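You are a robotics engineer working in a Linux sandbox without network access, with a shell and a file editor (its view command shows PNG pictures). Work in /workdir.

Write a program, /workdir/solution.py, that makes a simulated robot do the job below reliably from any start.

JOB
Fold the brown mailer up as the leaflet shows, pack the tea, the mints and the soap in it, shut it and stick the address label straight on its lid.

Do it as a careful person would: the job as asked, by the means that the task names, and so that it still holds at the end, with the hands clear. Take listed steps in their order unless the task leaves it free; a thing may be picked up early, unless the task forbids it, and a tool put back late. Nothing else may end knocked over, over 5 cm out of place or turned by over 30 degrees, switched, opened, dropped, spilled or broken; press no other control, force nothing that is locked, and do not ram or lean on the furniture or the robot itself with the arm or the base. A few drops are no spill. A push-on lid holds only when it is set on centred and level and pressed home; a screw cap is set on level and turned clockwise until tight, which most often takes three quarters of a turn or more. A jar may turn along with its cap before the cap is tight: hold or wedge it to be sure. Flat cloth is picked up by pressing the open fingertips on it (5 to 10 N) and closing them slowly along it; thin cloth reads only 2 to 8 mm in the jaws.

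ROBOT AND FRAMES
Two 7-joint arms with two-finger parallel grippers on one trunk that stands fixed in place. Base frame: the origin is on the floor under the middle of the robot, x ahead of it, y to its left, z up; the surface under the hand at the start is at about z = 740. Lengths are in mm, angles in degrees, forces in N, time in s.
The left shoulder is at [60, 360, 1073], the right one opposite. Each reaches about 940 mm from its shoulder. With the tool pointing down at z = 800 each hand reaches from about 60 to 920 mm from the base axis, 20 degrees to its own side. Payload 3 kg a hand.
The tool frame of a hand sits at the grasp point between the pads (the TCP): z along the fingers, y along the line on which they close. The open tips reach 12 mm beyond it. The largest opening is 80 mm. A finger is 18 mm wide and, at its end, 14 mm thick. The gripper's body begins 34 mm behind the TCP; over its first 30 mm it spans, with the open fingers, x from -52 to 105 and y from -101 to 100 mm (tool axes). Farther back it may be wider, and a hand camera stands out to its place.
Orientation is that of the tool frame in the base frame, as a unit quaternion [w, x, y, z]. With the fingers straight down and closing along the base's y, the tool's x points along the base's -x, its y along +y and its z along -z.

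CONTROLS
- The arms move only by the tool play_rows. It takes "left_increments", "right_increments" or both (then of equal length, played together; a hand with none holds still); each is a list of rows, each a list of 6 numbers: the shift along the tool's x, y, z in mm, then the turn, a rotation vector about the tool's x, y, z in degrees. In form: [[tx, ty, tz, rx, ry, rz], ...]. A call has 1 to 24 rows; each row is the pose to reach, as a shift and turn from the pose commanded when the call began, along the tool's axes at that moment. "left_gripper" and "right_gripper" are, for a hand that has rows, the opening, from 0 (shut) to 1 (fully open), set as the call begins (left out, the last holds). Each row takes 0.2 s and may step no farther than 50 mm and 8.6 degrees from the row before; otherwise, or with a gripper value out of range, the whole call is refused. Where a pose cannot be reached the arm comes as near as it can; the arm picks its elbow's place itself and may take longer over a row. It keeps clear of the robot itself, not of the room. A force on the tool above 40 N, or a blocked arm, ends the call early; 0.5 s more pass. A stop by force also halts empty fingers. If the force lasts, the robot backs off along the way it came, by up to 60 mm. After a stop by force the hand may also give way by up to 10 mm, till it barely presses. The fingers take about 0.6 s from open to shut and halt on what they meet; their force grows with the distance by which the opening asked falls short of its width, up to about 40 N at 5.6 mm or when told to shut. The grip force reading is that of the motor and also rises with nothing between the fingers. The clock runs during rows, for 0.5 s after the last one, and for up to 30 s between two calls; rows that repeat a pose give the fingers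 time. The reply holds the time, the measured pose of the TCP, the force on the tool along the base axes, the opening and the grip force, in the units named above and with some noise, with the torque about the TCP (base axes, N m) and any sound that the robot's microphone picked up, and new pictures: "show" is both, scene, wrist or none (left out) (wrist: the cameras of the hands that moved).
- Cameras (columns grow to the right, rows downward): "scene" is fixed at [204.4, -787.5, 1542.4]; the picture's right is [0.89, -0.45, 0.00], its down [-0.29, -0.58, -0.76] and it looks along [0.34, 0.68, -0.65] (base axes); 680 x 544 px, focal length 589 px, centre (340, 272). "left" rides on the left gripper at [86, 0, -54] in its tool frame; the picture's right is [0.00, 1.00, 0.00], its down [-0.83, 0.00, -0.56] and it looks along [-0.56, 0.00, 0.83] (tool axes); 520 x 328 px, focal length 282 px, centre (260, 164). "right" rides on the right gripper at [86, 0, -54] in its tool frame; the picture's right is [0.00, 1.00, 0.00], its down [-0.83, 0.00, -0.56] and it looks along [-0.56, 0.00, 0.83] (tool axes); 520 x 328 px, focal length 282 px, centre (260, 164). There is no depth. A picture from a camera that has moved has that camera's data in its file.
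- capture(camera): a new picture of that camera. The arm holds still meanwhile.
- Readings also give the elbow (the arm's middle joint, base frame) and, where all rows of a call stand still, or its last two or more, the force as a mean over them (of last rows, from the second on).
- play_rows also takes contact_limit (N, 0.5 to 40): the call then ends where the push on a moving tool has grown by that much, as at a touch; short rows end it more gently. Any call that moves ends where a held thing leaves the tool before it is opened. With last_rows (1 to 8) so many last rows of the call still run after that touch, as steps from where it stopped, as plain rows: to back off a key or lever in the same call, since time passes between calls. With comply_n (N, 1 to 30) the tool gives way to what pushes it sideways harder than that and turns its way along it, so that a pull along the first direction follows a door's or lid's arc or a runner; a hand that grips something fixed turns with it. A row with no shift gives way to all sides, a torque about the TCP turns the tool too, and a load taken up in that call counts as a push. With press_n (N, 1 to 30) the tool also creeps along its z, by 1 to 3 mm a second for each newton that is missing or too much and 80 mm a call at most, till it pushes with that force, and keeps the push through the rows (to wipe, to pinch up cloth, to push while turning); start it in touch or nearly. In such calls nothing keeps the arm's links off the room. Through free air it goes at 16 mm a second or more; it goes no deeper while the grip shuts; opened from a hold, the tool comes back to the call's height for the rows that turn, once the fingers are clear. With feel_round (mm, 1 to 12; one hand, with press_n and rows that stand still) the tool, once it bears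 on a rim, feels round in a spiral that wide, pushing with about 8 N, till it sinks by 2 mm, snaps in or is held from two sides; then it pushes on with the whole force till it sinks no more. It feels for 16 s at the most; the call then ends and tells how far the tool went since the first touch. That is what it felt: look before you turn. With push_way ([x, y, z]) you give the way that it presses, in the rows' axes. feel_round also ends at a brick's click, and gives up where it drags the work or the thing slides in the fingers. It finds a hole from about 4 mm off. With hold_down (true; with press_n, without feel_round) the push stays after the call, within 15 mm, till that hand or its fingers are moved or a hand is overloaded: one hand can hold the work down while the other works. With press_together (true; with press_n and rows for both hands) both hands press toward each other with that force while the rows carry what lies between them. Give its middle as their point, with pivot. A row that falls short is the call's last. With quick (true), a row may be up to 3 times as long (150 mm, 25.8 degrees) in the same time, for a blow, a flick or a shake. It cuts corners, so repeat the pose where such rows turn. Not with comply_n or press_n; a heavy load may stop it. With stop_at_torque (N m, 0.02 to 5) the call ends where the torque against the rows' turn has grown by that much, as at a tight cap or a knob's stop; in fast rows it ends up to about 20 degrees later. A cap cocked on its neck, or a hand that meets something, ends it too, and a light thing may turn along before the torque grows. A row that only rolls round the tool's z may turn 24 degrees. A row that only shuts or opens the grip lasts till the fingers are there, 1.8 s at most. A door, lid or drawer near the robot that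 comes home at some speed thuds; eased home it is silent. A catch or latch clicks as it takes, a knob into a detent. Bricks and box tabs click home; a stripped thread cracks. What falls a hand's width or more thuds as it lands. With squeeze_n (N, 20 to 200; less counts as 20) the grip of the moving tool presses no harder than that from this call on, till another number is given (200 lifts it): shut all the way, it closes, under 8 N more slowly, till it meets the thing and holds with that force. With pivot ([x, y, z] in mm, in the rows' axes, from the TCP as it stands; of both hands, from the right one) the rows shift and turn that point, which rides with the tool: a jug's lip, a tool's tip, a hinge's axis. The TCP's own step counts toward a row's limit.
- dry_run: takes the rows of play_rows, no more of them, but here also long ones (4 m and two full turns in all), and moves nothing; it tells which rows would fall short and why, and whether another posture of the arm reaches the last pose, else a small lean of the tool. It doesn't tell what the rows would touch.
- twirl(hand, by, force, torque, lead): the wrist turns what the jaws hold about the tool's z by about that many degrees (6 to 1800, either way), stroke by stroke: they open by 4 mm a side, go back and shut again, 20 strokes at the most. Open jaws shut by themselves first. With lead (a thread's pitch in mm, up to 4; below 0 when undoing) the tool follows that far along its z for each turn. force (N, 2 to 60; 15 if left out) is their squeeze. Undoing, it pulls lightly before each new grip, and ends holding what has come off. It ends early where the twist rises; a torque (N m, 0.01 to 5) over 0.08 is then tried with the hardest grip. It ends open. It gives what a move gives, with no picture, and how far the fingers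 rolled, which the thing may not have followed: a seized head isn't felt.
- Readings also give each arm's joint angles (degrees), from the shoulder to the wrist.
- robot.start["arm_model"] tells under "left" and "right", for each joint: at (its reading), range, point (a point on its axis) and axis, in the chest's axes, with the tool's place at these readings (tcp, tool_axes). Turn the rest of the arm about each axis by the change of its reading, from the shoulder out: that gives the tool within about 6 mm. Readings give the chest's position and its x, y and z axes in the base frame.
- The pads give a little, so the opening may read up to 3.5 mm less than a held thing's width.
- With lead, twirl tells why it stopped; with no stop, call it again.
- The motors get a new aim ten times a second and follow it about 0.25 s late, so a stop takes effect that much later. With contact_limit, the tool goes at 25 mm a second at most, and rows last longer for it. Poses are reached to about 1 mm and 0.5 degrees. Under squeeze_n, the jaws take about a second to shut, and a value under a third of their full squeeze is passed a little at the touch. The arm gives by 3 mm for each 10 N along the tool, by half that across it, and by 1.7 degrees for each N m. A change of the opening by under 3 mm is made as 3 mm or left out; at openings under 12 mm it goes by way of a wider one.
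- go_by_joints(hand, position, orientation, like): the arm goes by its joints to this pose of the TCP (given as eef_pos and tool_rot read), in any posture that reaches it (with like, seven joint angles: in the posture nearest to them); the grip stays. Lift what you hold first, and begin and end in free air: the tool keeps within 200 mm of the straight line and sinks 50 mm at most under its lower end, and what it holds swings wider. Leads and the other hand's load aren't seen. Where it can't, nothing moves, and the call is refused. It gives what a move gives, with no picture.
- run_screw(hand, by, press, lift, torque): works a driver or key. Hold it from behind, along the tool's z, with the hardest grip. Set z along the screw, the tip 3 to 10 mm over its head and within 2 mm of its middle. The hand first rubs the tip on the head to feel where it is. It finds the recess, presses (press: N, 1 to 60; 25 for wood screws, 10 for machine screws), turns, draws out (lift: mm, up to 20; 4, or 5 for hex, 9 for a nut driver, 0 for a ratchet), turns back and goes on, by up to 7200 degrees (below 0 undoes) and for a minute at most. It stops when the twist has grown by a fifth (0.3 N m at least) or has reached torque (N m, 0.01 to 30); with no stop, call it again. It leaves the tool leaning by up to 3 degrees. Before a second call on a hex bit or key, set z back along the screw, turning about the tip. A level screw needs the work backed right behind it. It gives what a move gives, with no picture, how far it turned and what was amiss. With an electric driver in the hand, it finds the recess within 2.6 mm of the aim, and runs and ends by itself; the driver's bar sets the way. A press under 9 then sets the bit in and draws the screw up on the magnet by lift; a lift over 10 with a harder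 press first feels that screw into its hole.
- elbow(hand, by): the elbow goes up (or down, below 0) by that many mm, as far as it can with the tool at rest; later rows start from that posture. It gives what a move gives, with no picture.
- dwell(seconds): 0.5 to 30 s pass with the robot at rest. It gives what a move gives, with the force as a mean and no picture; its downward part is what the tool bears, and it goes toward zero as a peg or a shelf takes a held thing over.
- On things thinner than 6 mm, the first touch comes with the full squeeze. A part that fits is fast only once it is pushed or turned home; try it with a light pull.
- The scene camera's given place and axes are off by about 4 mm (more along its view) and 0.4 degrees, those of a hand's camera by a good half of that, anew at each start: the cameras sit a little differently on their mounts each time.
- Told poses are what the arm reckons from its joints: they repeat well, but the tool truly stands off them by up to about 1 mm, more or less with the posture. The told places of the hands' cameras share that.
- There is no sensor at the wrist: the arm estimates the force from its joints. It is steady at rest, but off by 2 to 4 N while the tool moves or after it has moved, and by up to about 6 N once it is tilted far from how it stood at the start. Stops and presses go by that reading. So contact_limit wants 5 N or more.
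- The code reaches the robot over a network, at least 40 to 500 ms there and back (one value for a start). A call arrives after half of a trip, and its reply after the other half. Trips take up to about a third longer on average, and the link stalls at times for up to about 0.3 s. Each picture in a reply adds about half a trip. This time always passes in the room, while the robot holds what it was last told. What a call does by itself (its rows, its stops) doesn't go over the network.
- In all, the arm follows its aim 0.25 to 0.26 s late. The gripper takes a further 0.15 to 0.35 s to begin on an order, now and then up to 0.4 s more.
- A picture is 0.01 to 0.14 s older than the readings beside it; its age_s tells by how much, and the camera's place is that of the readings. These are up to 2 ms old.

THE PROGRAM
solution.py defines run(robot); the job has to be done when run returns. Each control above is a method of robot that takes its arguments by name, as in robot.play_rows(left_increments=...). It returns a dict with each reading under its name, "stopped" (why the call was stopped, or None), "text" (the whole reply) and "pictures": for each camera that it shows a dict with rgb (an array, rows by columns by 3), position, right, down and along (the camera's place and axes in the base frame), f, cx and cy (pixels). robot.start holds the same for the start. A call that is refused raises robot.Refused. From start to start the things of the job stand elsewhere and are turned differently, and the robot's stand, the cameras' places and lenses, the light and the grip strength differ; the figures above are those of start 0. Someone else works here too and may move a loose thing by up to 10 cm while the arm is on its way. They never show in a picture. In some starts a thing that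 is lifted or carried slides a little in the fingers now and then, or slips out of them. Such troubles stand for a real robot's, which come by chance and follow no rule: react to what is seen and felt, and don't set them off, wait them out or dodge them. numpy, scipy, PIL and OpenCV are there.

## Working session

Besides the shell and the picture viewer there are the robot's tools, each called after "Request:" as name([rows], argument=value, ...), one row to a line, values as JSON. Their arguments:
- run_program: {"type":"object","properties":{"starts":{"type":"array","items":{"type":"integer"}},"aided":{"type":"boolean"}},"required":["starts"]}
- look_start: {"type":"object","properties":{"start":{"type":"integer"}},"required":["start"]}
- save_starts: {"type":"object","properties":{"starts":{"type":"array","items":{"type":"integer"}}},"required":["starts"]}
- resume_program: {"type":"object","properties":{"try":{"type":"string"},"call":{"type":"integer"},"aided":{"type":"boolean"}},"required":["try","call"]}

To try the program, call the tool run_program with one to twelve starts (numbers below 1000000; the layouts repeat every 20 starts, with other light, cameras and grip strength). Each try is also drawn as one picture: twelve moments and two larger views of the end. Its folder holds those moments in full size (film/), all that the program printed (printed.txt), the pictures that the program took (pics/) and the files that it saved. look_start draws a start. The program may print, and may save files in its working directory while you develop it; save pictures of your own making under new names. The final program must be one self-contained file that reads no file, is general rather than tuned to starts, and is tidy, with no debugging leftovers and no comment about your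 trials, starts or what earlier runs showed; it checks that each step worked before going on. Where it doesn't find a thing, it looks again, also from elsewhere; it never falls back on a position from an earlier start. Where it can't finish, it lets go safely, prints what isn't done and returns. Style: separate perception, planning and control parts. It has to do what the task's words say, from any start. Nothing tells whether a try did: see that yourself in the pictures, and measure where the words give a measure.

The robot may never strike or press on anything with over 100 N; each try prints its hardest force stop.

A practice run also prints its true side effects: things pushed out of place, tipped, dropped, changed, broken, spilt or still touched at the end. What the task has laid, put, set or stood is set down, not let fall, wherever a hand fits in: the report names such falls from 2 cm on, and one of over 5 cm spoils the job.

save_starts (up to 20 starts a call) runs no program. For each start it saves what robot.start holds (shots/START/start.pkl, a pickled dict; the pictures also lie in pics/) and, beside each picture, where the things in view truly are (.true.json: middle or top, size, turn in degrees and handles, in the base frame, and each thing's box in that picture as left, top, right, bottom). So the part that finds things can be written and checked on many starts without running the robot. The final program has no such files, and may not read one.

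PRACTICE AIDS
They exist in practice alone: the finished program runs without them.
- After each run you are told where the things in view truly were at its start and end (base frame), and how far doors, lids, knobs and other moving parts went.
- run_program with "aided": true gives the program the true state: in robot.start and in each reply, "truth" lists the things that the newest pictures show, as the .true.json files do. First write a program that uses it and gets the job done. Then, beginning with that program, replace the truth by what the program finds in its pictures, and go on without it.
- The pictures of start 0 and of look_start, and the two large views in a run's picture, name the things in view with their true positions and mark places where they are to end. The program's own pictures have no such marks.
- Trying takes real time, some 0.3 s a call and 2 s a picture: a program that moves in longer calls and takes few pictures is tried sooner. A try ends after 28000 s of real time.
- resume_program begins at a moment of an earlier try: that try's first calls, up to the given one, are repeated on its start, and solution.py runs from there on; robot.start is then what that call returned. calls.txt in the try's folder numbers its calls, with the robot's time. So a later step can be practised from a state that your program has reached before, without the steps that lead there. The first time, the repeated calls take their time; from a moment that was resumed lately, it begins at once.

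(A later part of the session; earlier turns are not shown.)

View /workdir/runs/087_start100/film.png

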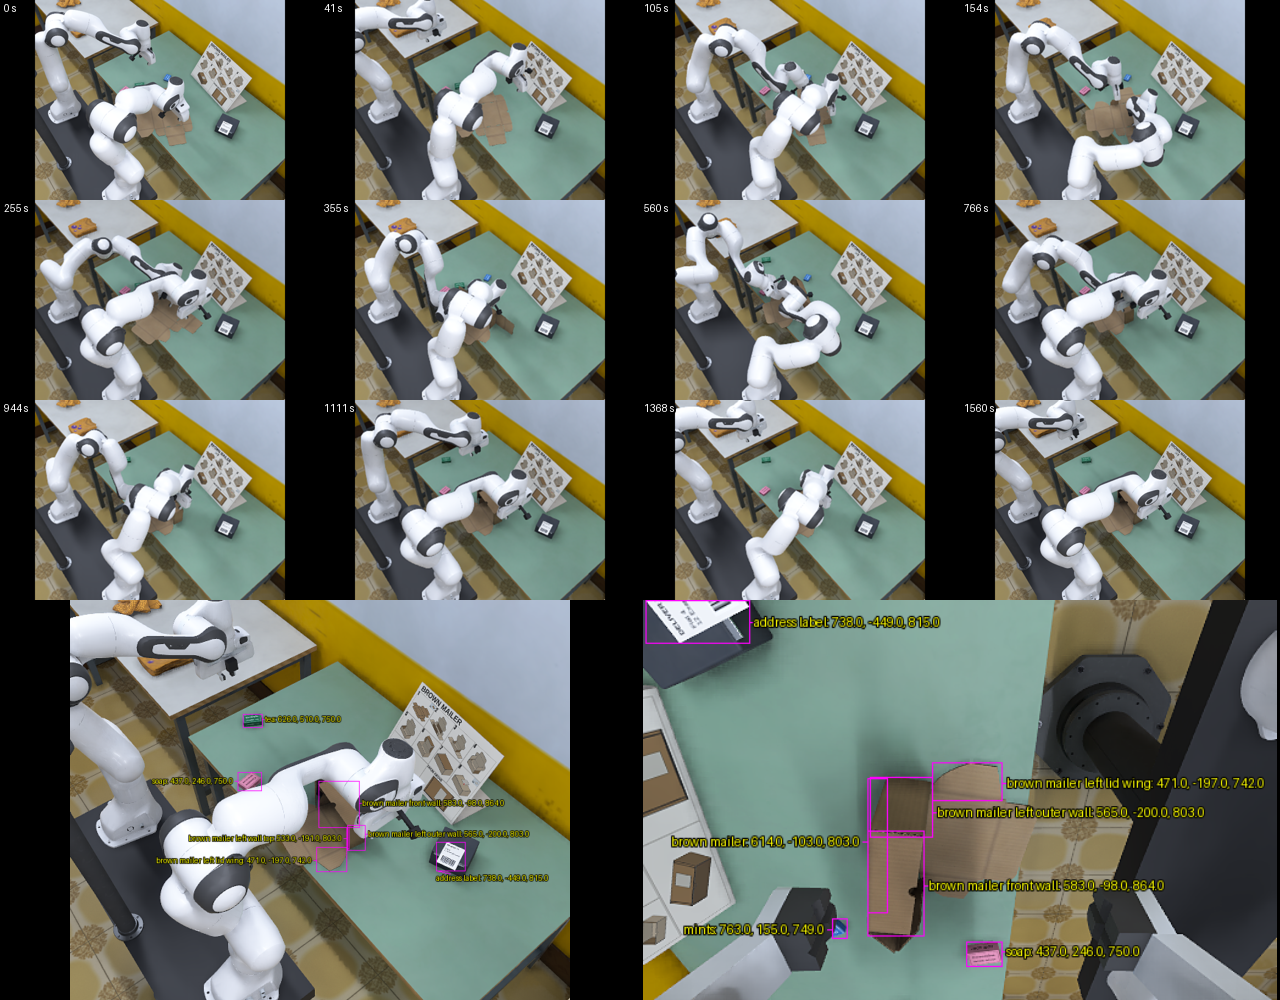

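```bash
cd /workdir && cat src/80_job.py
```

```text
# ======================================================================================
# The job
# ======================================================================================

TRIES = 8


def fold_ear(bench):
    """Bends one ear up for good."""
    mailer = bench.mailer
    flat = [ear for ear in EARS if not mailer.stands(ear)]
    ear, holder, worker = bench.prepare(
        (ear_acts(*flat), mailer), *[(ear_acts(ear), mailer) for ear in flat], (swing_acts(mailer), C_SHAPE),
        merit=GOOD if len(flat) < len(EARS) else BEARABLE)
    bench.expect(ear)
    holder.touch(BASE_HOLD)
    holder.press(25)
    worker.arrive()
    for _ in range(5):
        if bench.mailer.angle(ear) > 14:
            worker.follow(from_above(EAR_RELEASE[-1], 40), 80)
            break
        worker.follow([raised(EAR_START, 20), raised(EAR_START, 4)], 80, step=30)
        worker.follow([raised(EAR_START, -2)], step=1.5)
        lift = worker.give[2] - 2.3
        beyond = -2
        worker.follow([at_ear(0, 6, lift=lift), at_ear(0, beyond, lift=lift)], step=1.5)
        while worker.give[0] < 2.3 and beyond > -8:
            beyond += worker.give[0] - 3.5
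            worker.follow([at_ear(0, beyond, lift=lift)], step=1.5)
        worker.follow(ear_lift(beyond, lift + 0.5))
        worker.follow(EAR_RELEASE)
        if best_angle(bench.mailer, bench.views(worker.name), ear) > 14:
            break
    else:
        raise Setback('the ear keeps slipping off the pad')
    worker.follow(EAR_OVER + [raised(EAR_OVER[-1], 100)])
    holder.rise(170)
    bench.mailer = bench.mailer.like(angles={ear: 90})
    bench.look()


def raise_walls(bench):
    """Swings the back and front wall up, so that the mailer lies on its back, and locks the first side."""
    mailer = bench.mailer
    held, free = swing_held(mailer.wall_angles), swing_free(mailer.wall_angles)
    side, holder, swinger, roofer, worker = bench.prepare(
        (swing_acts(mailer), C_SHAPE), *[(side_acts(mailer, side), C_SHAPE) for side in SIDES],
        merit=GOOD if max(mailer.wall_angles) < 20 else BEARABLE)
    holder.touch(BACK_HOLD, 56)
    holder.press(22)
    bench.mailer = bench.mailer.like(lies_on='back')
    bench.expect('back', 'front', shapes=[bench.mailer, bench.mailer.like(angles=SPRUNG_BACK)])
    swinger.arrive()
    swinger.follow(from_above(held[0], 40), 50, step=20)
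    swinger.grip(0)
    if swinger.opening > 6:
        raise Setback('the ear is not in the jaws')
    swinger.follow(held)
    bench.mailer = bench.mailer.like(angles={'back': 80, 'front': 16})
    holder.follow(BACK_LEAVE, step=15)
    bench.park(holder.name)
    swinger.follow(free)
    bench.mailer = bench.mailer.like(angles={'back': 85, 'front': 83})
    square_by_ear(bench, swinger)
    roofer.arrive()
    square_by_ear(bench, swinger)
    roofer.touch(roof_hold(read_walls(bench)[0]), ROOF_OPENING, looking=False)
    swinger.grip(24)
    roofer.press(24)
    swinger.follow(swing_leave(swinger.aim), step=30)
    worker.arrive()
    square_by_roof(bench, roofer, side)
    lock_side(bench, side, roofer, worker)


def read_walls(bench, *hinges):
    """Measures the back and front wall while a hand holds them up."""
    fit = fit_edges(bench.mailer, bench.views(), 'card', ['back', 'front', *hinges], leeway=3)
    if fit.share < 0.6 or min(fit.thing.wall_angles) < 60:
        raise Setback('the walls do not stand')
    bench.mailer = fit.thing
    return fit.thing.wall_angles


def square_by_ear(bench, swinger):
    """Brings the walls that hang on the pinched ear about square."""
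    back, front = read_walls(bench)
    shift = ear_pinch(SQUARE, SQUARE, 0)[:3, 3] - ear_pinch(back, max(front, 78), 0)[:3, 3]
    if np.linalg.norm(shift) > 2:
        swinger.feel([pose(shift) @ swinger.aim], 2, 18)
        bench.mailer = bench.mailer.like(angles=dict.fromkeys(('back', 'front'), SQUARE))


def square_by_roof(bench, roofer, side):
    """A side wall jams on the table if the base leans back, and its lining on the ears if the base leans forward."""
    for _ in range(4):
        short = SQUARE - read_walls(bench, ('wall', side))[0]
        if abs(short) < 0.8:
            return
        roofer.press(24, [pose((0, 2 * HALF_DEPTH * math.radians(short), 0)) @ roofer.aim] * 4)
        bench.mailer = bench.mailer.like(angles=dict.fromkeys(('back', 'front'), SQUARE))


def lock_side(bench, side, holder, worker):
    """Folds a side wall round the ears, rolls its lining in and squeezes it till its tabs click."""
    if any(bench.mailer.side_shape(side)):
        bench.mailer = read_mailer([bench.mailer], bench.views(), bench.room, list(side_locked(side))) or bench.mailer
    fold = side_fold(*bench.mailer.side_shape(side))
    sprung = [shape.like(angles=side_sprung(side)) for shape in (bench.mailer, *bench.shapes[-1:])]
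    bench.expect(*side_locked(side), shapes=sprung)
    bench.side_at_work, bench.arms.clicked = side, False
    worker.follow(from_above(fold[0], 30), SIDE_OPENING)
    worker.follow(fold, step=20)
    for opening, hand_pose in SIDE_SQUEEZE:
        worker.follow([hand_pose], step=3, turn=3)
        worker.grip(opening)
    for _ in range(4):
        if not bench.arms.clicked:
            click_tabs(worker)
    worker.follow(SIDE_LEAVE[:1], 24, step=4, turn=4)
    worker.follow(SIDE_LEAVE[1:], step=20)
    holder.rise(90)
    bench.look()


def click_tabs(worker):
    """Twisted one way, the jaws lift the lining's tabs over the base; twisted the other way, they push them home."""
    worker.follow([over_side(18, 6)], 19, step=3, turn=3)
    worker.grip(0)
    for twist in range(3, TWISTS[0] - 1, -3):
        worker.follow([twisted(twist)] * 2, step=3, turn=2)
        if worker.opening < flat_width(twist) + 1:
            break
    for twist in range(twist + 4, TWISTS[1] + 1, 3):
        worker.follow([twisted(twist)], step=3, turn=2)
        if worker.arms.clicked:
            break


def lock_second_side(bench):
    mailer = bench.mailer
    loose = [side for side in SIDES if not mailer.locked(side)]
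    side, holder, worker = bench.prepare(
        (side_acts(mailer, *loose), mailer), *[(wing_acts(side), mailer) for side in SIDES])
    holder.touch(RIDGE_HOLD)
    holder.press(22)
    worker.arrive()
    lock_side(bench, side, holder, worker)


def fold_wing(bench):
    """Tips the box so that a finger gets under a wing of the lid, and bends the wing up for good."""
    mailer = bench.mailer
    flat = [side for side in SIDES if not mailer.stands(('wing', side))]
    side, holder, worker = bench.prepare((wing_acts(*flat), mailer), *[(wing_acts(side), mailer) for side in flat],
                                         (upright_acts(), mailer))
    bench.expect(('wing', side))
    holder.touch(RIDGE_HOLD)
    holder.press(22)
    worker.arrive()
    if bench.mailer.angle(('wing', side)) < 14:
        holder.press(20, RIDGE_TILT)
        worker.follow(from_above(WING_START, 20), 80)
        worker.follow(WING_LIFT, step=8)
        worker.follow(WING_RELEASE, step=20)
        holder.press(24, RIDGE_TILT[::-1])
    worker.follow([raised(WING_START, 20), WING_START], 80)
    worker.follow(WING_OVER, step=12)
    worker.rise(130)
    holder.rise(90)
    bench.mailer = bench.mailer.like(angles={('wing', side): 90})
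    bench.look()


def set_upright(bench):
    mailer = bench.mailer
    _, hand = bench.prepare((upright_acts(), mailer))
    hand.frame = bench.mailer.frame
    hand.pinch(WALL_PINCH, 36)
    if not 4 < hand.opening < 15:
        raise Setback('the side wall is not in the jaws')
    bench.expect(shapes=[bench.mailer])
    bench.mailer = bench.mailer.like(place_of(hand.frame @ pose((0, UPRIGHT_SHIFT, 0))), lies_on='base')
    hand.follow(UPRIGHTING, step=30, carrying=True)
    hand.follow([raised(UPRIGHTING[-1], -8)], step=2)
    hand.grip(36)
    hand.follow([backed(hand.aim, 70)], step=30)
    bench.look()


def closing_stages(bench):
    shut = bench.mailer.like(angles={'lid': 90, 'tuck': 90})
    picks = [bench.load.plan] if bench.load else label_picks(bench.room)
    return (shut_acts(), bench.mailer), (label_acts(picks), shut)


def pack_item(bench):
    """Lays one item in the box. Sliding would shift them, so the empty box is first put where it can also be shut."""
    room = bench.room
    packing = [(release_acts(name, hands_in_reach(name, room)), bench.mailer) for name in room.items]
    if len(packing) == len(ITEM_SIZES):
        shutting, labelling = closing_stages(bench)
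        bench.prepare(shutting, *packing, labelling, needed=2 + len(packing))
    name, hand = bench.prepare(*packing, merit=BEARABLE)
    for _ in ITEM_SIZES:
        plan = plan_grasp(name, hand.name, bench.mailer, room)
        if plan:
            break
        bench.set_aside(name)
    else:
        raise Setback(f'the {name} is out of reach')
    bench.pick(name, plan).follow([raised(item_grasp(name), ITEM_HOVER)], step=25, carrying=True)
    way = item_way_in(name)
    hand.arrive()
    hand.follow(way[1:2], step=25, carrying=True)
    bench.confirm(OTHER[hand.name])
    bench.put(hand, way[2:])
    hand.follow(way[1::-1], step=20)
    if lies_inside(name, bench.mailer, bench.views(hand.name)):
        bench.astray.remove(name)
        del room.items[name]
    bench.look()


def shut_lid(bench):
    """Bends the tuck and the lid forward, leads the tuck in behind the front wall and presses the lid home."""
    _, backstop, worker = bench.prepare(*closing_stages(bench), merit=BEARABLE)
    backstop.arrive()
    backstop.follow(BACKSTOP_WAY[:2], 80, step=30)
    bench.confirm(worker.name)
    bench.expect('lid', 'tuck')
    backstop.follow([BACKSTOP], step=4)
    worker.arrive()
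    if bench.mailer.angle('tuck') < 25:
        worker.follow(from_above(TUCK_BEND[0], 40), 40, step=15)
        worker.grip(0)
        worker.follow(TUCK_BEND)
        worker.grip(40)
        worker.follow([backed(TUCK_BEND[-1], 45)])
    worker.follow([backed(TUCK_IN[0], 70), backed(TUCK_IN[0], 25)], STRADDLE)
    worker.follow(TUCK_IN + LID_DOWN, step=5, turn=3)
    worker.follow([raised(LID_DOWN[-1], 70)], step=10)
    bench.mailer = bench.mailer.like(angles={'lid': 90, 'tuck': 90})
    backstop.follow(BACKSTOP_WAY[1::-1], step=30)
    bench.look()


def take_label(bench):
    """Peels the label off its feeder by its free end."""
    pick, *_ = bench.prepare(closing_stages(bench)[1], merit=BEARABLE + 2)
    room, lean = bench.room, pick.act.subject
    hand = Hand(bench, pick.posts[0], room.feeder.frame)
    hand.arrive()
    hand.follow(label_pick(lean)[1:2], 30, step=25)
    seen = refound(room.feeder, bench.views(), 'white', room)
    if seen and distance_between(seen.place, room.feeder.place) > 8:
        raise Setback('the label has moved')
    hand.frame = (seen or room.feeder).frame
    hand.follow(label_pick(lean)[2:], step=8)
    hand.grip(0)
    hand.follow(label_peel(lean), step=6)
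    bench.load, bench.label_taken = Load('label', hand, 70, label_pick(lean)[-1:] + label_peel(lean), pick), True
    bench.park()
    if label_shows(room.feeder, bench.views()):
        bench.load, bench.label_taken = None, False
        raise Setback('the label has stayed on its feeder')


def lay_label(bench):
    """Lays the label on the lid, far end first; the other hand holds it there while the jaws let go."""
    if not bench.load:
        raise Setback('the label is lost')
    _, layer, presser = bench.prepare(closing_stages(bench)[1], merit=BEARABLE)
    layer.arrive()
    layer.follow([raised(LABEL_LAYING[1], 15)], step=25)
    bench.confirm(presser.name)
    layer.follow(LABEL_LAYING[1:], step=4)
    bench.load, bench.label_laid = None, True
    presser.touch(label_press(20), 25, looking=False)
    presser.press(10)
    layer.grip(12)
    layer.follow(LABEL_LEAVE[:1], step=3)
    layer.follow(LABEL_LEAVE[1:])
    bench.park(layer.name)
    presser.rise(140)
    bench.look()


def press_label(bench):
    """Presses the label on from end to end."""
    _, hand = bench.prepare((pressing_acts(), bench.mailer), merit=BEARABLE)
    hand.touch(label_press(0), 25)
    for y in (0, 18, 36, -18, -36):
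        hand.follow([raised(label_press(y), 10), raised(label_press(y), 3)], step=8)
        hand.press(10, [hand.aim] * 10, hold=False)
        hand.rise(15)
    hand.follow([raised(hand.aim, 30), LABEL_PRESS_WAY[0]])
    views = bench.views(hand.name) + bench.look()
    if not label_shows(new_label(LID_TOP).like(place_of(bench.mailer.frame @ LABEL_PLACE)), views):
        raise Setback('the label does not show on the lid')
    bench.label_stuck = True


def steps_left(bench):
    """What is not yet done, in order, as (words, step)."""
    mailer, items = bench.mailer, bench.room.items
    ears = sum(not mailer.stands(ear) for ear in EARS)
    sides = sum(not mailer.locked(side) for side in SIDES)
    wings = sum(not mailer.stands(('wing', side)) for side in SIDES)
    steps = [('find the things', Bench.survey, mailer.place is None),
             ('put back what is held', Bench.put_back, bench.holds_item()),
             (f'fold {ears} of the ears', fold_ear, ears),
             ('raise the walls', raise_walls, not any(map(mailer.rolled_in, SIDES))),
             (f'lock {sides} of the side walls', lock_second_side, sides),
             (f'fold {wings} of the wings', fold_wing, wings),
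             ('set the box upright', set_upright, not mailer.boxed),
             ('pack the ' + ', '.join(items or ITEM_SIZES), pack_item, items or mailer.place is None),
             ('shut the lid', shut_lid, not mailer.shut),
             ('take the label', take_label, not bench.label_taken),
             ('lay the label on the lid', lay_label, not bench.label_laid),
             ('press the label on', press_label, not bench.label_stuck)]
    return [(words, step) for words, step, due in steps if due]


def do_job(bench):
    tries = Counter()
    while steps_left(bench):
        words, step = steps_left(bench)[0]
        tries[words] += 1
        if tries[words] > TRIES:
            break
        try:
            step(bench)
        except Setback as setback:
            print(f'{words}: {setback}')
            bench.stand_back()
            with contextlib.suppress(Setback):
                if bench.mailer.place is not None:
                    bench.look()
    with contextlib.suppress(Setback):
        if bench.load:
            bench.put_back()
    bench.stand_back()
    for words, _ in steps_left(bench):
        print('not done:', words)


def run(robot):
    do_job(Bench(robot))
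```

```bash
cd /workdir && cat src/50_moves.py
```

```text
# ======================================================================================
# Planning: the hands' paths
#
# They are given in the frame of the thing that is worked on, for the mailer's side at +x and
# its end at +y; a Leg mirrors them to the others.
# ======================================================================================

TIP, FINGER_HALF, FINGER_THICK = 12.2, 8.8, 14.2
DOWN = np.diag([-1.0, 1, -1])
MAILER = Mailer(mailer_parts())
SQUARE = 88.0
SPRUNG_BACK = {'back': 47, 'front': 52}
EAR_SPOT = vec(EAR_HINGE + 46, -HALF_DEPTH - 43, MID)
EAR_PAD = vec(0, 0, 3.6)
SIDE_LEAN, SIDE_OPENING = 66, 53
ROOF_OPENING, STRADDLE = 44, 56
LID_TOP = 66.5
LABEL_PLACE = pose((19, 0, 0))
LABEL_LEAN, PICK_LEANS = 55, (45, 35, 55)
# Turned about its pads, the hand has the same hold on the label but comes from aside.
SWIVEL = turned_about(vec(0, 0, 7), rot_y(45))
# Where the things go in the box: x, the hand's roll, the height of its fingertips.
SLOTS = {'tea': (-49, -12, 17), 'mints': (52, 12, 14), 'soap': (2.5, 0, 26)}
ITEM_LEAN, ITEM_DEPTH, ITEM_CARRY, ITEM_HOVER = 12, 13, 40, 110
# The turns of a hand that takes an item across its width, as it goes in the box, or by its ends.
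ACROSS, BY_ENDS = (0, 180), (90, 270)


def facing(direction, lean=0):
    """Fingers down with the camera toward the direction; a lean swings the fingertips that way."""
    return rot_z(direction + 180) @ rot_y(lean) @ DOWN


def hand_at(point, axes, spot=(0, 0, TIP)):
    """The pose that brings a spot of the hand to the point."""
    return pose(point - axes @ spot, axes)


def pressing(point, direction, lean):
    """The lowest edge of the leaning fingertips on the point."""
    return hand_at(point, facing(direction, lean), (-math.copysign(FINGER_HALF, lean), 0, TIP))


def from_above(hand_pose, height):
    return [raised(hand_pose, height), hand_pose]


def on_its_back(back, front):
    return MAILER.like(angles={**dict.fromkeys(EARS, 90), 'back': back, 'front': front}, lies_on='back').local_frames()


# ---- Ears and wings: the outer pad of the open hand takes the flap over to lie flat, and it springs back to upright.

def at_flap(hinge, y, angle, radius, roll, lift=0):
    c, s = cos_sin(angle)
    point = (hinge + radius * c + MID * s, y, radius * s + MID - MID * c + lift)
    return hand_at(point, rot_y(roll) @ facing(90), (0, 40, TIP))


def at_ear(angle, beyond, roll=2.5, lift=0):
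    return at_flap(EAR_HINGE, 92, angle, EAR_LENGTH + beyond, roll, lift)


def at_wing(angle, beyond, roll, lift=0):
    return at_flap(WING_HINGE, 195, angle, WING_LENGTH + beyond, roll, lift)


def ear_lift(beyond, lift):
    """The pad, pressed against the flat ear's edge, takes it up by friction."""
    return [at_ear(angle, beyond, np.interp(angle, (10, 45), (2.5, 30)), lift)
            for angle in (0, 1, 2, 4, 6, 8, *range(10, 56, 3))]


def flap_over(at, last_roll, last_lift):
    """The finger goes under a flap that stands a little up, takes it over, and lets it come back."""
    over = [at(angle, *from_table([(8, -5, 25, 0), (30, -8, 35, 0), (50, -10, 35, 0), (110, -10, last_roll, 0),
                                   (150, -10 + last_lift, last_roll, 0),
                                   (176, -10 + 1.7 * last_lift, last_roll, last_lift)], angle))
            for angle in (11, 16, 22, *range(30, 159, 8), 164, 168, 170, 172, 173.5, 175)]
    return [at(7.5, 1, 25), at(7.5, -4, 25)] + over + [at(angle, -10, last_roll) for angle in range(164, 69, -12)]


BASE_HOLD = pressing((-52, -3, CARD), -90, -25)
EAR_START = at_ear(0, 6)
EAR_RELEASE = [at_ear(55, 9, 30), at_ear(40, 9, 30), at_ear(25, 9, 28), at_ear(8, 9, 25)]
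EAR_OVER = flap_over(at_ear, 3, 0)
WING_START = at_wing(7.5, 12, 25)
WING_LIFT = [at_wing(7.5, -4, 25)] + [
    at_wing(angle, *from_table([(8, -5, 30, 8), (25, -7, 30, 26), (45, -10, 30, 26)], angle))
    for angle in range(8, 61, 6)]
WING_RELEASE = [at_wing(56, 14, 30, 26), at_wing(35, 14, 30, 20), at_wing(8, 14, 25)]
WING_OVER = flap_over(at_wing, 18, 3)
RIDGE_HOLD = pressing((-40, HALF_DEPTH + 12, 126.3), -90, -20)
RIDGE_TILT = [turned_about(vec(0, 60, 0), rot_x(angle)) @ RIDGE_HOLD for angle in range(10)]


# ---- Front and back wall: a hand on a front ear swings the base up till the mailer lies on its back.

def ear_pinch(back, front, lean, spot=EAR_SPOT):
    return hand_at(moved(on_its_back(back, front)['ear', 1, -1], spot), facing(-90, lean), EAR_PAD)


def swing(folds, least=(0, 0)):
    """The pinching hand by the sum of the two walls' angles, with walls that already stand at the least angles."""
    table = [(0, 0, 0, 24), (25, 25, 0, 22), (50, 50, 0, 4), (80, 75, 5, -9), (96, 80, 16, -12), (140, 85, 55, 30),
             (2 * SQUARE, SQUARE, SQUARE, 65)]
    walls = [np.maximum(from_table(table, fold)[:2], least) for fold in folds]
    return [ear_pinch(back, front, from_table(table, back + front)[2]) for back, front in walls]


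def swing_held(least):
    return swing([0, *range(1, 16, 2), *range(18, 51, 4), *range(54, 97, 3)], least)


def swing_free(least):
    return [raised(hand_pose, -4) for hand_pose in swing(range(100, 177, 4), least)]


def swing_leave(pinch):
    return [backed(pinch, 60), pose((70, 60, 110)) @ pinch]


BACK_HOLD = pressing((-30, 105, CARD), -90, 46)
BACK_LEAVE = [pose(shift) @ BACK_HOLD for shift in ((0, 10, 15), (0, 50, 50), (-60, 80, 100))]


def roof_hold(back=SQUARE):
    """One fingertip by the front wall's crease and one far out on it, so that the hand's tilt sets the wall's."""
    middle = moved(on_its_back(back, min(2 * SQUARE - back, 92))['front'], (-25, -HALF_DEPTH - 4 - ROOF_OPENING / 2, 0))
    return hand_at(middle, rot_x(180 - 2 * SQUARE) @ facing(180, -20), (FINGER_HALF, 0, TIP))


# ---- Side walls: the inner finger swings the wall round and rolls its lining in; then the jaws squeeze both.

def at_side(out, along, height, lean):
    return hand_at((SIDE_HINGE + out, HALF_DEPTH + along, height), facing(-90, lean),
                   (0, (SIDE_OPENING + FINGER_THICK) / 2, TIP))


def side_fold(wall=0, bend=0):
    """For a side wall that stands at this angle, with its lining bent from it by that one."""
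    def swinging(angle, height=96, lean=0, radius=51, gap=0):
        (c, s), (c2, s2) = cos_sin(angle), cos_sin(angle + bend)
        off = MID + FINGER_HALF * abs(c2) + FINGER_THICK / 2 * abs(s2) + gap
        along = 65 * s + radius * s2 - off * c2 - height * cos_sin(SQUARE)[0]
        return at_side(65 * c + radius * c2 + off * s2, along, height, lean)

    def rolling(angle):
        c, s = cos_sin(angle)
        radius, off = 52 - angle / 18, MID + FINGER_THICK / 2 * c + 3.7 * s
        return at_side(off * c - (radius + 2) * s, 63 + (5 + off) * s + radius * c, 62, SIDE_LEAN)

    # While the hand leans over, only the finger's slim end may overlap the lining's corner.
    upright = ((84, 99, 10, 53), (86, 103, 30, 56), (88, 103, 50, 56), (89, 97, SIDE_LEAN, 55), (90, 80, SIDE_LEAN, 54),
               (90, 62, SIDE_LEAN, 52))
    return ([swinging(wall, gap=13)] + [swinging(angle) for angle in range(0, 81, 8) if angle >= wall]
            + [swinging(*row) for row in upright] + [rolling(angle) for angle in range(0, 91, 9) if angle >= bend]
            + [at_side(-49, along, 62, SIDE_LEAN) for along in (66, 60, 54, 48, 42, 39)])


def over_side(opening, twist=0, along=39, height=62):
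    """The jaws on both sides of a side wall, the outer pad on it."""
    out = MID + 17 * max(0, cos_sin(twist)[1])
    return hand_at((SIDE_HINGE + out, HALF_DEPTH + along, height), rot_z(twist) @ facing(-90, SIDE_LEAN),
                   (0, -opening / 2, TIP))


def flat_width(twist):
    """What the twisted jaws read once the lining lies flat."""
    return 9.3 + 0.33 * max(abs(twist) - 4, 0)


def twisted(twist):
    return over_side(flat_width(twist) + 1, twist)


SIDE_SQUEEZE = [(33, over_side(34)), (23, over_side(24, 4))]
TWISTS = (-12, 20)
SIDE_LEAVE = [over_side(24), backed(over_side(24), 45), raised(backed(over_side(24), 55), 70)]
WALL_PINCH = over_side(9.7, along=48, height=95)
BACK_CREASE = vec(0, HALF_DEPTH, MID)
UPRIGHT_SHIFT = 110
UPRIGHTING = [raised(WALL_PINCH, 15)] + [
    pose((0, UPRIGHT_SHIFT * angle / 90, lift)) @ turned_about(BACK_CREASE, rot_x(angle)) @ WALL_PINCH
    for angle, lift in [(angle, 25) for angle in range(10, 91, 10)] + [(90, 6)]]


# ---- Sliding the mailer: (hand's pose, opening) for the ways to hold it; with no opening the hand presses on it.

def holds(mailer):
    frames = mailer.local_frames()
    sides = [side for side in SIDES if mailer.rolled_in(side)]
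    if mailer.shut:
        return [(pressing((0, 0, LID_TOP), direction, -25), None) for direction in (0, 90, 180, 270)]
    if sides and mailer.lies_on == 'base':
        return [(hand_at((side * 100, -38, 50), facing(-90, -20)), 36) for side in sides]
    if sides:
        return [(hand_at((side * 96, 94, 105), facing(direction)), 80) for side in sides for direction in (0, 180)]
    pinches = [(hand_at(moved(frames[ear], EAR_SPOT * (ear[1], -ear[2], 1)), facing(direction), EAR_PAD), 50)
               for ear in EARS if mailer.stands(ear) and frames[ear][1, 1] > 0.98 for direction in (90, -90)]
    return pinches or [(pressing((0, 90, CARD), direction, -25), None) for direction in (0, 90, 180, 270)]


# ---- Packing.

def item_grasp(name):
    return hand_at((0, 0, ITEM_SIZES[name][2] - ITEM_DEPTH), facing(180, -ITEM_LEAN))


def item_carry(name, shift):
    grasp = item_grasp(name)
    release = shift @ grasp
    return [grasp, raised(grasp, ITEM_CARRY), raised(release, ITEM_CARRY), raised(release, 15), release]


def toppling(height):
    """The shut fingers push an item that stands on an edge over."""
    return [hand_at((0, y, z), facing(180)) for y, z in ((-40, 130), (-40, height - 10), (8, height - 10), (0, 130))]


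def item_span(name, turn):
    """What the jaws read on an item and how far they are opened for it, with the hand at this turn."""
    span = ITEM_SIZES[name][turn in ACROSS]
    return span, min(span + 22, 80)


def item_way_in(name):
    x, roll, height = SLOTS[name]
    release = hand_at((x, -8, height), rot_y(-roll) @ facing(-90, -ITEM_LEAN))
    return [pose((0, -50, 170)) @ release, backed(release, 70), backed(release, 30), release]


# ---- Shutting: a pinch on the tuck bends it and the lid; then the open hand straddles both and leads the tuck in.

def on_tuck(lid, tuck, radius, off=0):
    """A point of the tuck, with the lid bent forward from upright and the tuck from the lid."""
    (c, s), (c2, s2) = cos_sin(lid), cos_sin(lid + tuck)
    return vec(0, HALF_DEPTH - LID_LENGTH * s - radius * s2 + off * c2,
               MID + WALL_HEIGHT + LID_LENGTH * c + radius * c2 + off * s2)


def on_lid(lid, radius, off):
    c, s = cos_sin(lid)
    return vec(0, HALF_DEPTH - radius * s + off * c, MID + WALL_HEIGHT + radius * c + off * s)


def tuck_pinch(lid, tuck, sink):
    return pose(on_tuck(lid, tuck, 50) - (0, 0, sink), rot_x(lid + tuck) @ facing(0))


def straddling(lid, tuck):
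    """The front pad on the tuck, the rear finger just over the lid."""
    point = on_tuck(lid, tuck, 41, MID)
    under = 4 - (point - on_lid(lid, 0, 0)) @ vec(0, *cos_sin(lid))
    tilt = max(lid - 90 + math.degrees(math.asin(min(under / STRADDLE, 1))), 0)
    return hand_at(point, rot_x(tilt) @ facing(0), (0, STRADDLE / 2, TIP))


def lid_press(lid, radius, tilt, sink):
    return hand_at(on_lid(lid, radius, MID - sink), rot_x(tilt) @ facing(0), (0, -STRADDLE / 2, TIP))


BACKSTOP = hand_at((0, 63, 60), facing(-90, 72), (FINGER_HALF, 0, TIP))
BACKSTOP_WAY = [pose((0, 40, 120)) @ BACKSTOP, pose((0, 15, 0)) @ BACKSTOP, BACKSTOP]
TUCK_BEND = ([tuck_pinch(min(6, tuck / 5), tuck, min(3, tuck / 3)) for tuck in range(0, 93, 4)]
             + [tuck_pinch(lid, np.interp(lid, (6, 16, 50), (88, 72, 38)), 3) for lid in range(6, 51, 2)]
             + [tuck_pinch(lid, *from_table([(22, 46, 0), (46, 42, 3)], lid)) for lid in range(46, 21, -4)])
TUCK_IN = [straddling(*row) for row in ((22, 43), (26, 55), (31, 67), (37, 79), (43, 90), (50, 100), (56, 108),
                                        (60, 112), (63, 112), (66, 111))]
LID_DOWN = [lid_press(*row) for row in ((67, 70, 26, 2), (69, 73, 16, 3), (71, 76, 0, 4), (75, 78, -5, 5),
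                                        (80, 79, -5, 5), (85, 80, -5, 5), (90, 80, -5, 5))]


# ---- The label: it hangs from its near end, is laid far end first, and is pressed on along its length.

def label_hold(x, y, height, lean=LABEL_LEAN):
    return hand_at((x, y, height), rot_x(lean) @ facing(180))


def label_pick(lean):
    """In the feeder's frame, as the next. The lower finger scoops the free end up till it points along the jaws."""
    c, s = cos_sin(98 - lean)
    return [label_hold(0, y - LABEL_AHEAD, height, lean)
            for y, height in ((-35, 150), (-54, 110), (-54, 78), (-27, 78), (-17 - 14 * c, FEEDER_SIZE[2] + 14 * s))]


def label_peel(lean):
    return [label_hold(0, y - LABEL_AHEAD, height, lean) for y, height in ((-20, 105), (-10, 125), (-10, 200))]


def label_press(y):
    """From the spot under the middle of the label's place, as the rest."""
    return pressing((0, y, LID_TOP), 90, -20)


LABEL_LAYING = [label_hold(0, -14, 220), label_hold(0, -14, 125)] + [
    label_hold(0, LABEL_SIZE[1] / 2 - math.sqrt((73.2 + over / 30) ** 2 - over ** 2), LID_TOP + over)
    for over in (49, 44, 38, 32, 26, 20)]
LABEL_LEAVE = [pose(shift) @ LABEL_LAYING[-1] for shift in ((0, -25, 0), (0, -70, 90))]
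LABEL_PRESS_WAY = [pose((0, 40, 140)) @ label_press(20), label_press(20)]
```

```bash
cd /workdir && cat src/75_bench.py src/70_control.py
```

```text
# What a hand carries, how far that reaches from it, and the way and the plan by which it was taken up.
Load = namedtuple('Load', 'what hand reach way plan')


class Hand:
    """A hand at a planned leg. It is given poses as the leg was, and takes them where the thing now is."""

    def __init__(self, bench, post, frame=None):
        self.bench, self.arms, self.post, self.name, self.frame = bench, bench.arms, post, post.hand, frame

    @property
    def before(self):
        return (self.bench.mailer.frame if self.frame is None else self.frame) @ self.post.before

    @property
    def aim(self):
        return np.linalg.inv(self.before) @ self.arms.aims[self.name] @ np.linalg.inv(self.post.after)

    @property
    def give(self):
        return self.arms.give(self.name) @ self.before[:3, :3]

    @property
    def opening(self):
        return self.arms.opening(self.name)

    @contextlib.contextmanager
    def noting_failure(self):
        try:
            yield
        except Setback:
            self.bench.room.shunned.append((self.name, self.post.joints))
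            raise

    def arrive(self):
        with self.noting_failure():
            self.bench.travel(self.name, self.post.joints)

    def placed(self, poses):
        return list(self.before @ np.array(poses) @ self.post.after)

    def follow(self, poses, opening=None, **options):
        with self.noting_failure():
            self.arms.follow(self.name, self.placed(poses), opening, **options)

    def feel(self, poses, step, force):
        """Follows the poses, but only till the hand meets this force."""
        with contextlib.suppress(Setback):
            self.arms.follow(self.name, self.placed(poses), step=step, contact_limit=force)

    def grip(self, opening, **options):
        self.follow([self.aim] * 4, opening, **options)

    def touch(self, contact, opening=80, looking=True):
        """Comes down on a spot of the mailer, after a last look at whether it is still there."""
        self.arrive()
        self.follow([raised(contact, 25)], opening, step=30)
        if looking:
            self.bench.confirm(OTHER[self.name])
        self.follow([raised(contact, 6)], step=10)
        self.follow([raised(contact, -1)], step=1.5)

    def pinch(self, grasp, opening, **options):
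        """Goes over an edge of the mailer, after a last look at whether it is still there, and grips it."""
        self.arrive()
        self.follow([backed(grasp, 45)], opening, step=30)
        self.bench.confirm(OTHER[self.name])
        self.follow([grasp], step=5, contact_limit=12)
        self.grip(0, **options)

    def press(self, force, poses=None, hold=True):
        """Presses down with this force, on the spot or along the poses; with hold, till the hand is moved."""
        self.follow(poses or [self.aim] * 6, step=6, turn=2, press_n=force, hold_down=hold)

    def rise(self, height):
        """Goes up into free air and takes the aim anew there, since pressing shifts it."""
        with contextlib.suppress(Setback):
            self.follow([raised(self.aim, height)])
        self.arms.aims[self.name] = self.arms.pose(self.name)


class Bench:
    """What is known of the table, and the means to look at it, get about over it and arrange it."""

    # Where the right hand looks round from; the left one mirrors it.
    LOOKOUTS = [pose((480, -200, 1030), facing(-110)), pose((340, -280, 1150), facing(170)),
                pose((640, -230, 1100), facing(-10)), pose((500, -340, 1080), facing(90))]

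    def __init__(self, robot):
        self.arms, self.eyes = Arms(robot), Eyes(robot)
        self.room = Room(CELLS[..., 0] >= 0, CELLS[..., 0] < 0)
        self.mailer, self.unsure, self.shapes, self.side_at_work = MAILER, [], [], None
        # astray names the items that may have moved since they were last seen.
        self.load, self.astray = None, set()
        self.label_taken = self.label_laid = self.label_stuck = False

    def free_hands(self):
        return [hand for hand in HANDS if not (self.load and self.load.hand.name == hand)]

    # ---- Getting about.

    def travel(self, hand, joints):
        if (np.allclose(self.arms.joints(hand), joints, atol=8)
                and np.allclose(self.arms.pose(hand), tool_pose(hand, joints), atol=10)):
            return
        mailer, hanging = self.mailer, 0 if hand in self.free_hands() else self.load.reach
        points = np.zeros((0, 3)) if mailer.place is None else moved(mailer.frame, mailer.outline_points(30))
        for stops in ([joints], [PARKED, joints]):
            ways = [way_between(hand, start, goal, self.arms.joints(OTHER[hand]), self.room, points, hanging)
                    for start, goal in itertools.pairwise([self.arms.joints(hand), *stops])]
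            if all(ways):
                for posture in itertools.chain(*ways):
                    self.arms.swing_to(hand, posture)
                return
        raise Setback(f'no clear way for the {hand} arm')

    def park(self, hand=None):
        """Takes one arm, or both, to where it is out of the way and its camera sees the table."""
        if hand is None:
            first = self.arms.last_moved
            with contextlib.suppress(Setback):
                self.park(first)
            self.park(OTHER[first])
            self.park(first)
        else:
            self.travel(hand, PARKED)

    def stand_back(self):
        hands = self.arms.last_moved, OTHER[self.arms.last_moved]
        self.holds_item()
        for hand in hands:
            with contextlib.suppress(Setback):
                self.arms.withdraw(hand, hand in self.free_hands())
        with contextlib.suppress(Setback):
            self.park()

    # ---- Looking.

    def views(self, *hands):
        return [self.eyes.view(hand).confine(self.room) for hand in hands or HANDS]

    def views_all_round(self):
        views = []
        self.park()
        for hand in HANDS:
            for lookout in self.LOOKOUTS:
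                postures = postures_at(lookout[None], 10)[1]
                self.travel(hand, postures[abs(postures - PARKED)[:, :6].max(1).argmin()])
                views += self.views(hand)
            self.park(hand)
            views += self.views(hand)
        return views

    def survey(self):
        """Reads the room, finds the things and corrects the cameras' mounts by the flat mailer's edges."""
        views = self.views_all_round()
        self.room = read_room(views)
        views = [view.confine(self.room) for view in views]
        fit = search(MAILER, views, 'card', self.room)
        fit = fit and fit_edges(fit.thing, views, 'card', calibrate=True)
        if not trusted(fit):
            raise Setback('the mailer is not to be seen')
        self.mailer = fit.thing
        self.room.items = {name: refound(new_item(name), views, name, self.room) for name in ITEM_SIZES}
        self.room.feeder = refound(new_feeder(), views, 'white', self.room)
        if not all([self.room.feeder, *self.room.items.values()]):
            self.room.items, self.mailer = {}, MAILER
            raise Setback('not all of the things are to be seen')

    def expect(self, *hinges, shapes=()):
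        """Names the hinges that the next look has to measure, and other shapes that the mailer may have by then."""
        self.unsure += [hinge for hinge in hinges if hinge not in self.unsure]
        self.shapes += shapes

    def settle(self, mailer):
        self.mailer, self.unsure, self.shapes = mailer, [], []

    def heed_click(self):
        """A click, whenever it comes, tells that the side wall last worked on is locked."""
        if self.arms.clicked and self.side_at_work:
            self.settle(self.mailer.like(angles={**side_locked(self.side_at_work), 'back': 90, 'front': 90}))
            if not self.mailer.locked(-self.side_at_work) and any(self.mailer.side_shape(-self.side_at_work)):
                self.expect(*side_locked(-self.side_at_work))
            self.side_at_work = None

    def look(self):
        self.park()
        self.heed_click()
        for look in (self.views, self.views_all_round):
            views = look()
            mailer = read_mailer([self.mailer, *self.shapes], views, self.room, self.unsure)
            if mailer:
                break
        else:
            raise Setback('the mailer is not to be made out')
        square = [flap for flap in FLAPS if mailer.stands(flap)] + ['lid', 'tuck'] * mailer.shut
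        self.settle(mailer.like(angles=dict.fromkeys(square, 90)))
        self.follow_things(views)
        return views

    def follow_things(self, views):
        room = self.room
        if not self.label_taken:
            room.feeder = refound(room.feeder, views, 'white', room) or room.feeder
        for name in room.items.keys() - self.astray:
            room.items[name] = refound(room.items[name], views, name, room) or room.items[name]
        if not self.holds_item():
            for name in sorted(self.astray):
                self.seek(name)
                self.astray.remove(name)

    def seek(self, name):
        """Finds an item that has been moved or has fallen, and tips it flat again if it stands on an edge."""
        room = self.room
        for look in (self.views, self.views_all_round) * 3:
            views = look()
            if self.mailer.boxed and lies_inside(name, self.mailer, views):
                del room.items[name]
                return
            fit = read_item(name, views, room)
            plan = fit and plan_close_look(fit.thing, room)
            if plan:
                self.travel(*plan.posts[0][:2])
                fit = read_item(name, views + self.views(plan.posts[0].hand), room)
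                self.park()
            if trusted(fit):
                room.items[name], height = new_item(name).like(fit.thing.place), fit.thing.parts[name].high
                if height == ITEM_SIZES[name][2]:
                    return
                plan = plan_toppling(fit.thing, height, room)
                if plan:
                    hand = Hand(self, plan.posts[0], fit.thing.frame)
                    hand.arrive()
                    hand.follow(toppling(height), 0, step=10)
                    self.park()
        raise Setback(f'the {name} is not to be found')

    def confirm(self, hand):
        """Makes sure that the mailer is still where it was seen: with this hand's camera, if need be with both."""
        views = []
        for camera in (hand, OTHER[hand]):
            views += self.views(camera)
            fit = fit_edges(self.mailer, views, 'card')
            if trusted(fit) and distance_between(fit.thing.place, self.mailer.place) < 8:
                return
        if trusted(fit) or (fit.edges > 30 and fit.share < 0.6):
            raise Setback('the mailer has moved')

    # ---- Arranging.

    def prepare(self, *stages, needed=1, merit=GOOD):
        """Makes so many of the stages (acts, shape) possible as are needed, if need be by sliding the mailer to a
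        place that also suits the later ones. Gives what the first act works on, and its hands.
        """
        goal, slides = None, 0
        for _ in range(14):
            plan, *later = [best_plan(*stage, self.mailer.frame, self.room) for stage in stages[:needed]]
            good = all(each and each.merit > merit for each in (plan, *later))
            if goal is None and not good:
                goal = Floor(self.mailer, self.room).best_for(stages, needed, self.room)
            slide, way_to_go = None, 0 if goal is None else distance_between(goal, self.mailer.place)
            if way_to_go > (20 if plan else 4) and slides < (2 if good else 8):
                slide = plan_slide(self.mailer, goal, self.room, self.free_hands())
            if not (slide or plan):
                break
            if not self.load and self.make_room(slide or plan):
                continue
            if not slide:
                return plan.act.subject, *[Hand(self, post) for post in plan.posts]
            self.slide(slide)
            slides += 1
        raise Setback('no place found at which the arms can do the next step')

    def slide(self, plan):
        (path, opening), hand = plan.act.subject, Hand(self, plan.posts[0], self.mailer.frame)
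        if opening is None:
            hand.touch(path[0])
            hand.press(10 if self.mailer.shut else 22, path, hold=False)
        else:
            hand.pinch(path[0], opening, squeeze_n=20)
            hand.follow(path, step=12, turn=3, carrying=True)
            hand.grip(opening, squeeze_n=200)
        self.mailer = self.mailer.like(place_of(self.mailer.frame @ path[-1] @ np.linalg.inv(path[0])))
        hand.follow([backed(path[-1], 110)], step=25)
        self.look()

    def make_room(self, plan):
        """Moves an item that is in the way of the plan, if there is one."""
        points, radii = points_passed(plan, self.mailer.frame)
        name = next((name for name, gap in self.room.items_near(points, radii).items() if gap < 12), None)
        if name:
            self.set_aside(name, points[points[:, 2] < TABLE + 60])
        return name

    def set_aside(self, wanted, taken=np.zeros((0, 3))):
        """Moves an item clear of the points taken; if no hand can, a neighbour first, or else it to any free place."""
        room = self.room
        gaps = {name: math.dist(item.place[:2], room.items[wanted].place[:2]) for name, item in room.items.items()}
        for points, turns, name in itertools.product((taken, taken[:0]), (ACROSS, BY_ENDS), sorted(gaps, key=gaps.get)):
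            found = gaps[name] < 110 and plan_aside(name, turns, points, self.mailer, room)
            if found:
                break
        else:
            raise Setback(f'the {wanted} cannot be moved to a free place')
        plan, way = found
        hand = self.pick(name, plan)
        self.put(hand, way[1:])
        hand.rise(ITEM_HOVER)
        goal = place_of(hand.before @ way[-1] @ np.linalg.inv(hand.post.before @ way[0]))
        seen = refound(new_item(name).like(goal), self.views(hand.name), name, room)
        if seen:
            room.items[name] = seen
            self.astray.remove(name)
        self.look()

    # ---- Carrying.

    def pick(self, name, plan):
        """Grips an item on the table, after a last look at whether it is still there. Gives the hand."""
        item, grasp = self.room.items[name], item_grasp(name)
        hand, (width, opening) = Hand(self, plan.posts[0], item.frame), item_span(name, plan.act.subject)
        self.park(OTHER[hand.name])
        hand.arrive()
        hand.follow([raised(grasp, 40)], opening, step=25)
        self.astray.add(name)
        seen = refound(item, self.views(hand.name), name, self.room)
        if not seen or distance_between(seen.place, item.place) > 8:
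            raise Setback(f'the {name} has moved')
        hand.frame = seen.frame
        hand.follow([raised(grasp, 25), grasp], step=5, contact_limit=8)
        hand.grip(0, squeeze_n=20)
        if abs(hand.opening - width) > 5:
            raise Setback(f'the {name} is not in the jaws')
        self.load = Load(name, hand, 45, [grasp, raised(grasp, 15)], plan)
        return hand

    def holds_item(self):
        """Tells whether an item is held, and forgets one that has slipped out."""
        if self.load and self.load.what in ITEM_SIZES:
            if self.load.hand.opening > ITEM_SIZES[self.load.what][1] - 8:
                return True
            self.load = None
        return False

    def put(self, hand, way):
        """Sets the load down at the end of the way, or where it touches just before, and lets go."""
        hand.follow(way[:-1], step=25, carrying=True)
        hand.feel(way[-1:], 2, 6)
        self.load = None
        hand.grip(hand.opening + 9, squeeze_n=200)

    def put_back(self):
        hand = self.load.hand
        hand.arrive()
        self.put(hand, self.load.way[::-1])
        self.stand_back()
        self.look()
# ======================================================================================
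# Control
# ======================================================================================

class Setback(Exception):
    """A step did not go as planned."""


class Arms:
    """The two arms, the poses that they were last told (aims) and the forces with which they hold the work down."""

    def __init__(self, robot):
        self.robot, self.reply = robot, robot.start
        self.aims = {hand: self.pose(hand) for hand in HANDS}
        self.holds = dict.fromkeys(HANDS, 0)
        self.clicked, self.last_moved = False, HANDS[0]

    def pose(self, hand):
        w, x, y, z = self.reply[hand + '_tool_rot']
        return pose(self.reply[hand + '_eef_pos'], Rotation.from_quat((x, y, z, w)).as_matrix())

    def joints(self, hand):
        return vec(*self.reply[hand + '_joint angles'])

    def opening(self, hand):
        return self.reply[hand + '_grip_width']

    def give(self, hand):
        """How far the hand is pushed off its aim."""
        return self.pose(hand)[:3, 3] - self.aims[hand][:3, 3]

    def take(self, reply):
        self.reply = reply
        self.clicked |= any(line.startswith('heard') and 'click' in line for line in reply['text'].splitlines())

    def play(self, hand, rows, opening, options):
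        """One call of rows; tells why it ended early, if it did."""
        shifts = np.linalg.inv(self.aims[hand]) @ np.array(rows)
        arguments = {hand + '_increments': np.c_[shifts[:, :3, 3], turn_of(shifts[:, :3, :3])].tolist()}
        if opening is not None:
            arguments[hand + '_gripper'] = min(float(opening) / 80, 1)
        if 'press_n' in options:
            arguments['push_way'] = [float(-value) for value in self.aims[hand][2, :3]]
        try:
            self.take(self.robot.play_rows(**arguments, **options))
        except self.robot.Refused as refusal:
            return str(refusal)
        lines = self.reply['text'].splitlines()
        trouble = self.reply['stopped'] or next((line for line in lines if 'out of reach' in line), None)
        self.aims[hand], self.last_moved = self.pose(hand) if trouble else rows[-1], hand
        self.holds[hand] = options['press_n'] if options.get('hold_down') else 0
        return trouble

    def follow(self, hand, poses, opening=None, step=45, turn=8, carrying=False, **options):
        """Takes the hand through the poses in rows of at most this step and turn; renews a hold that a jolt ends."""
        rows, other = spaced(self.aims[hand], poses, step, turn), OTHER[hand]
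        for _ in range(len(rows) // 24 + 4):
            batch = rows[:24]
            trouble = self.play(hand, batch, opening, options)
            jolted = trouble and f'{other} hand' in trouble
            if jolted:
                self.aims[other] = self.pose(other)
            if jolted and self.holds[other]:
                self.follow(other, [self.aims[other]] * 6, press_n=self.holds[other], hold_down=True)
            elif trouble and (carrying or 'held thing' not in trouble):
                raise Setback(trouble)
            if trouble:
                reached = np.argmin([np.linalg.norm((row - self.aims[hand]) * (150, 150, 150, 1)) for row in batch])
                rows = spaced(self.aims[hand], rows[reached:], step, turn)
            else:
                rows = rows[24:]
            if not rows:
                return
        raise Setback('the hand keeps stopping')

    def withdraw(self, hand, letting_go):
        """Backs out along the fingers and rises."""
        if self.pose(hand)[2, 3] < TABLE + 230:
            if letting_go:
                self.follow(hand, [self.aims[hand]] * 3, self.opening(hand) + 12, squeeze_n=200)
            out = backed(self.aims[hand], 60)
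            for goal in (out, raised(out, max(TABLE + 230 - out[2, 3], 0))):
                with contextlib.suppress(Setback):
                    self.follow(hand, [goal], step=20)

    def swing_to(self, hand, goal, splits=3):
        """Goes by the joints to a posture."""
        for joints in strokes_between(self.joints(hand), goal):
            target = tool_pose(hand, joints)
            x, y, z, w = map(float, Rotation.from_matrix(target[:3, :3]).as_quat())
            try:
                self.take(self.robot.go_by_joints(hand=hand, position=target[:3, 3].tolist(), orientation=[w, x, y, z],
                                                  like=joints.tolist()))
            except self.robot.Refused as refusal:
                if not splits:
                    raise Setback(str(refusal)) from None
                self.swing_to(hand, (self.joints(hand) + joints) / 2, splits - 1)
                self.swing_to(hand, joints, splits - 1)
            self.aims[hand] = self.pose(hand)
            if self.reply['stopped']:
                raise Setback(self.reply['stopped'])
```

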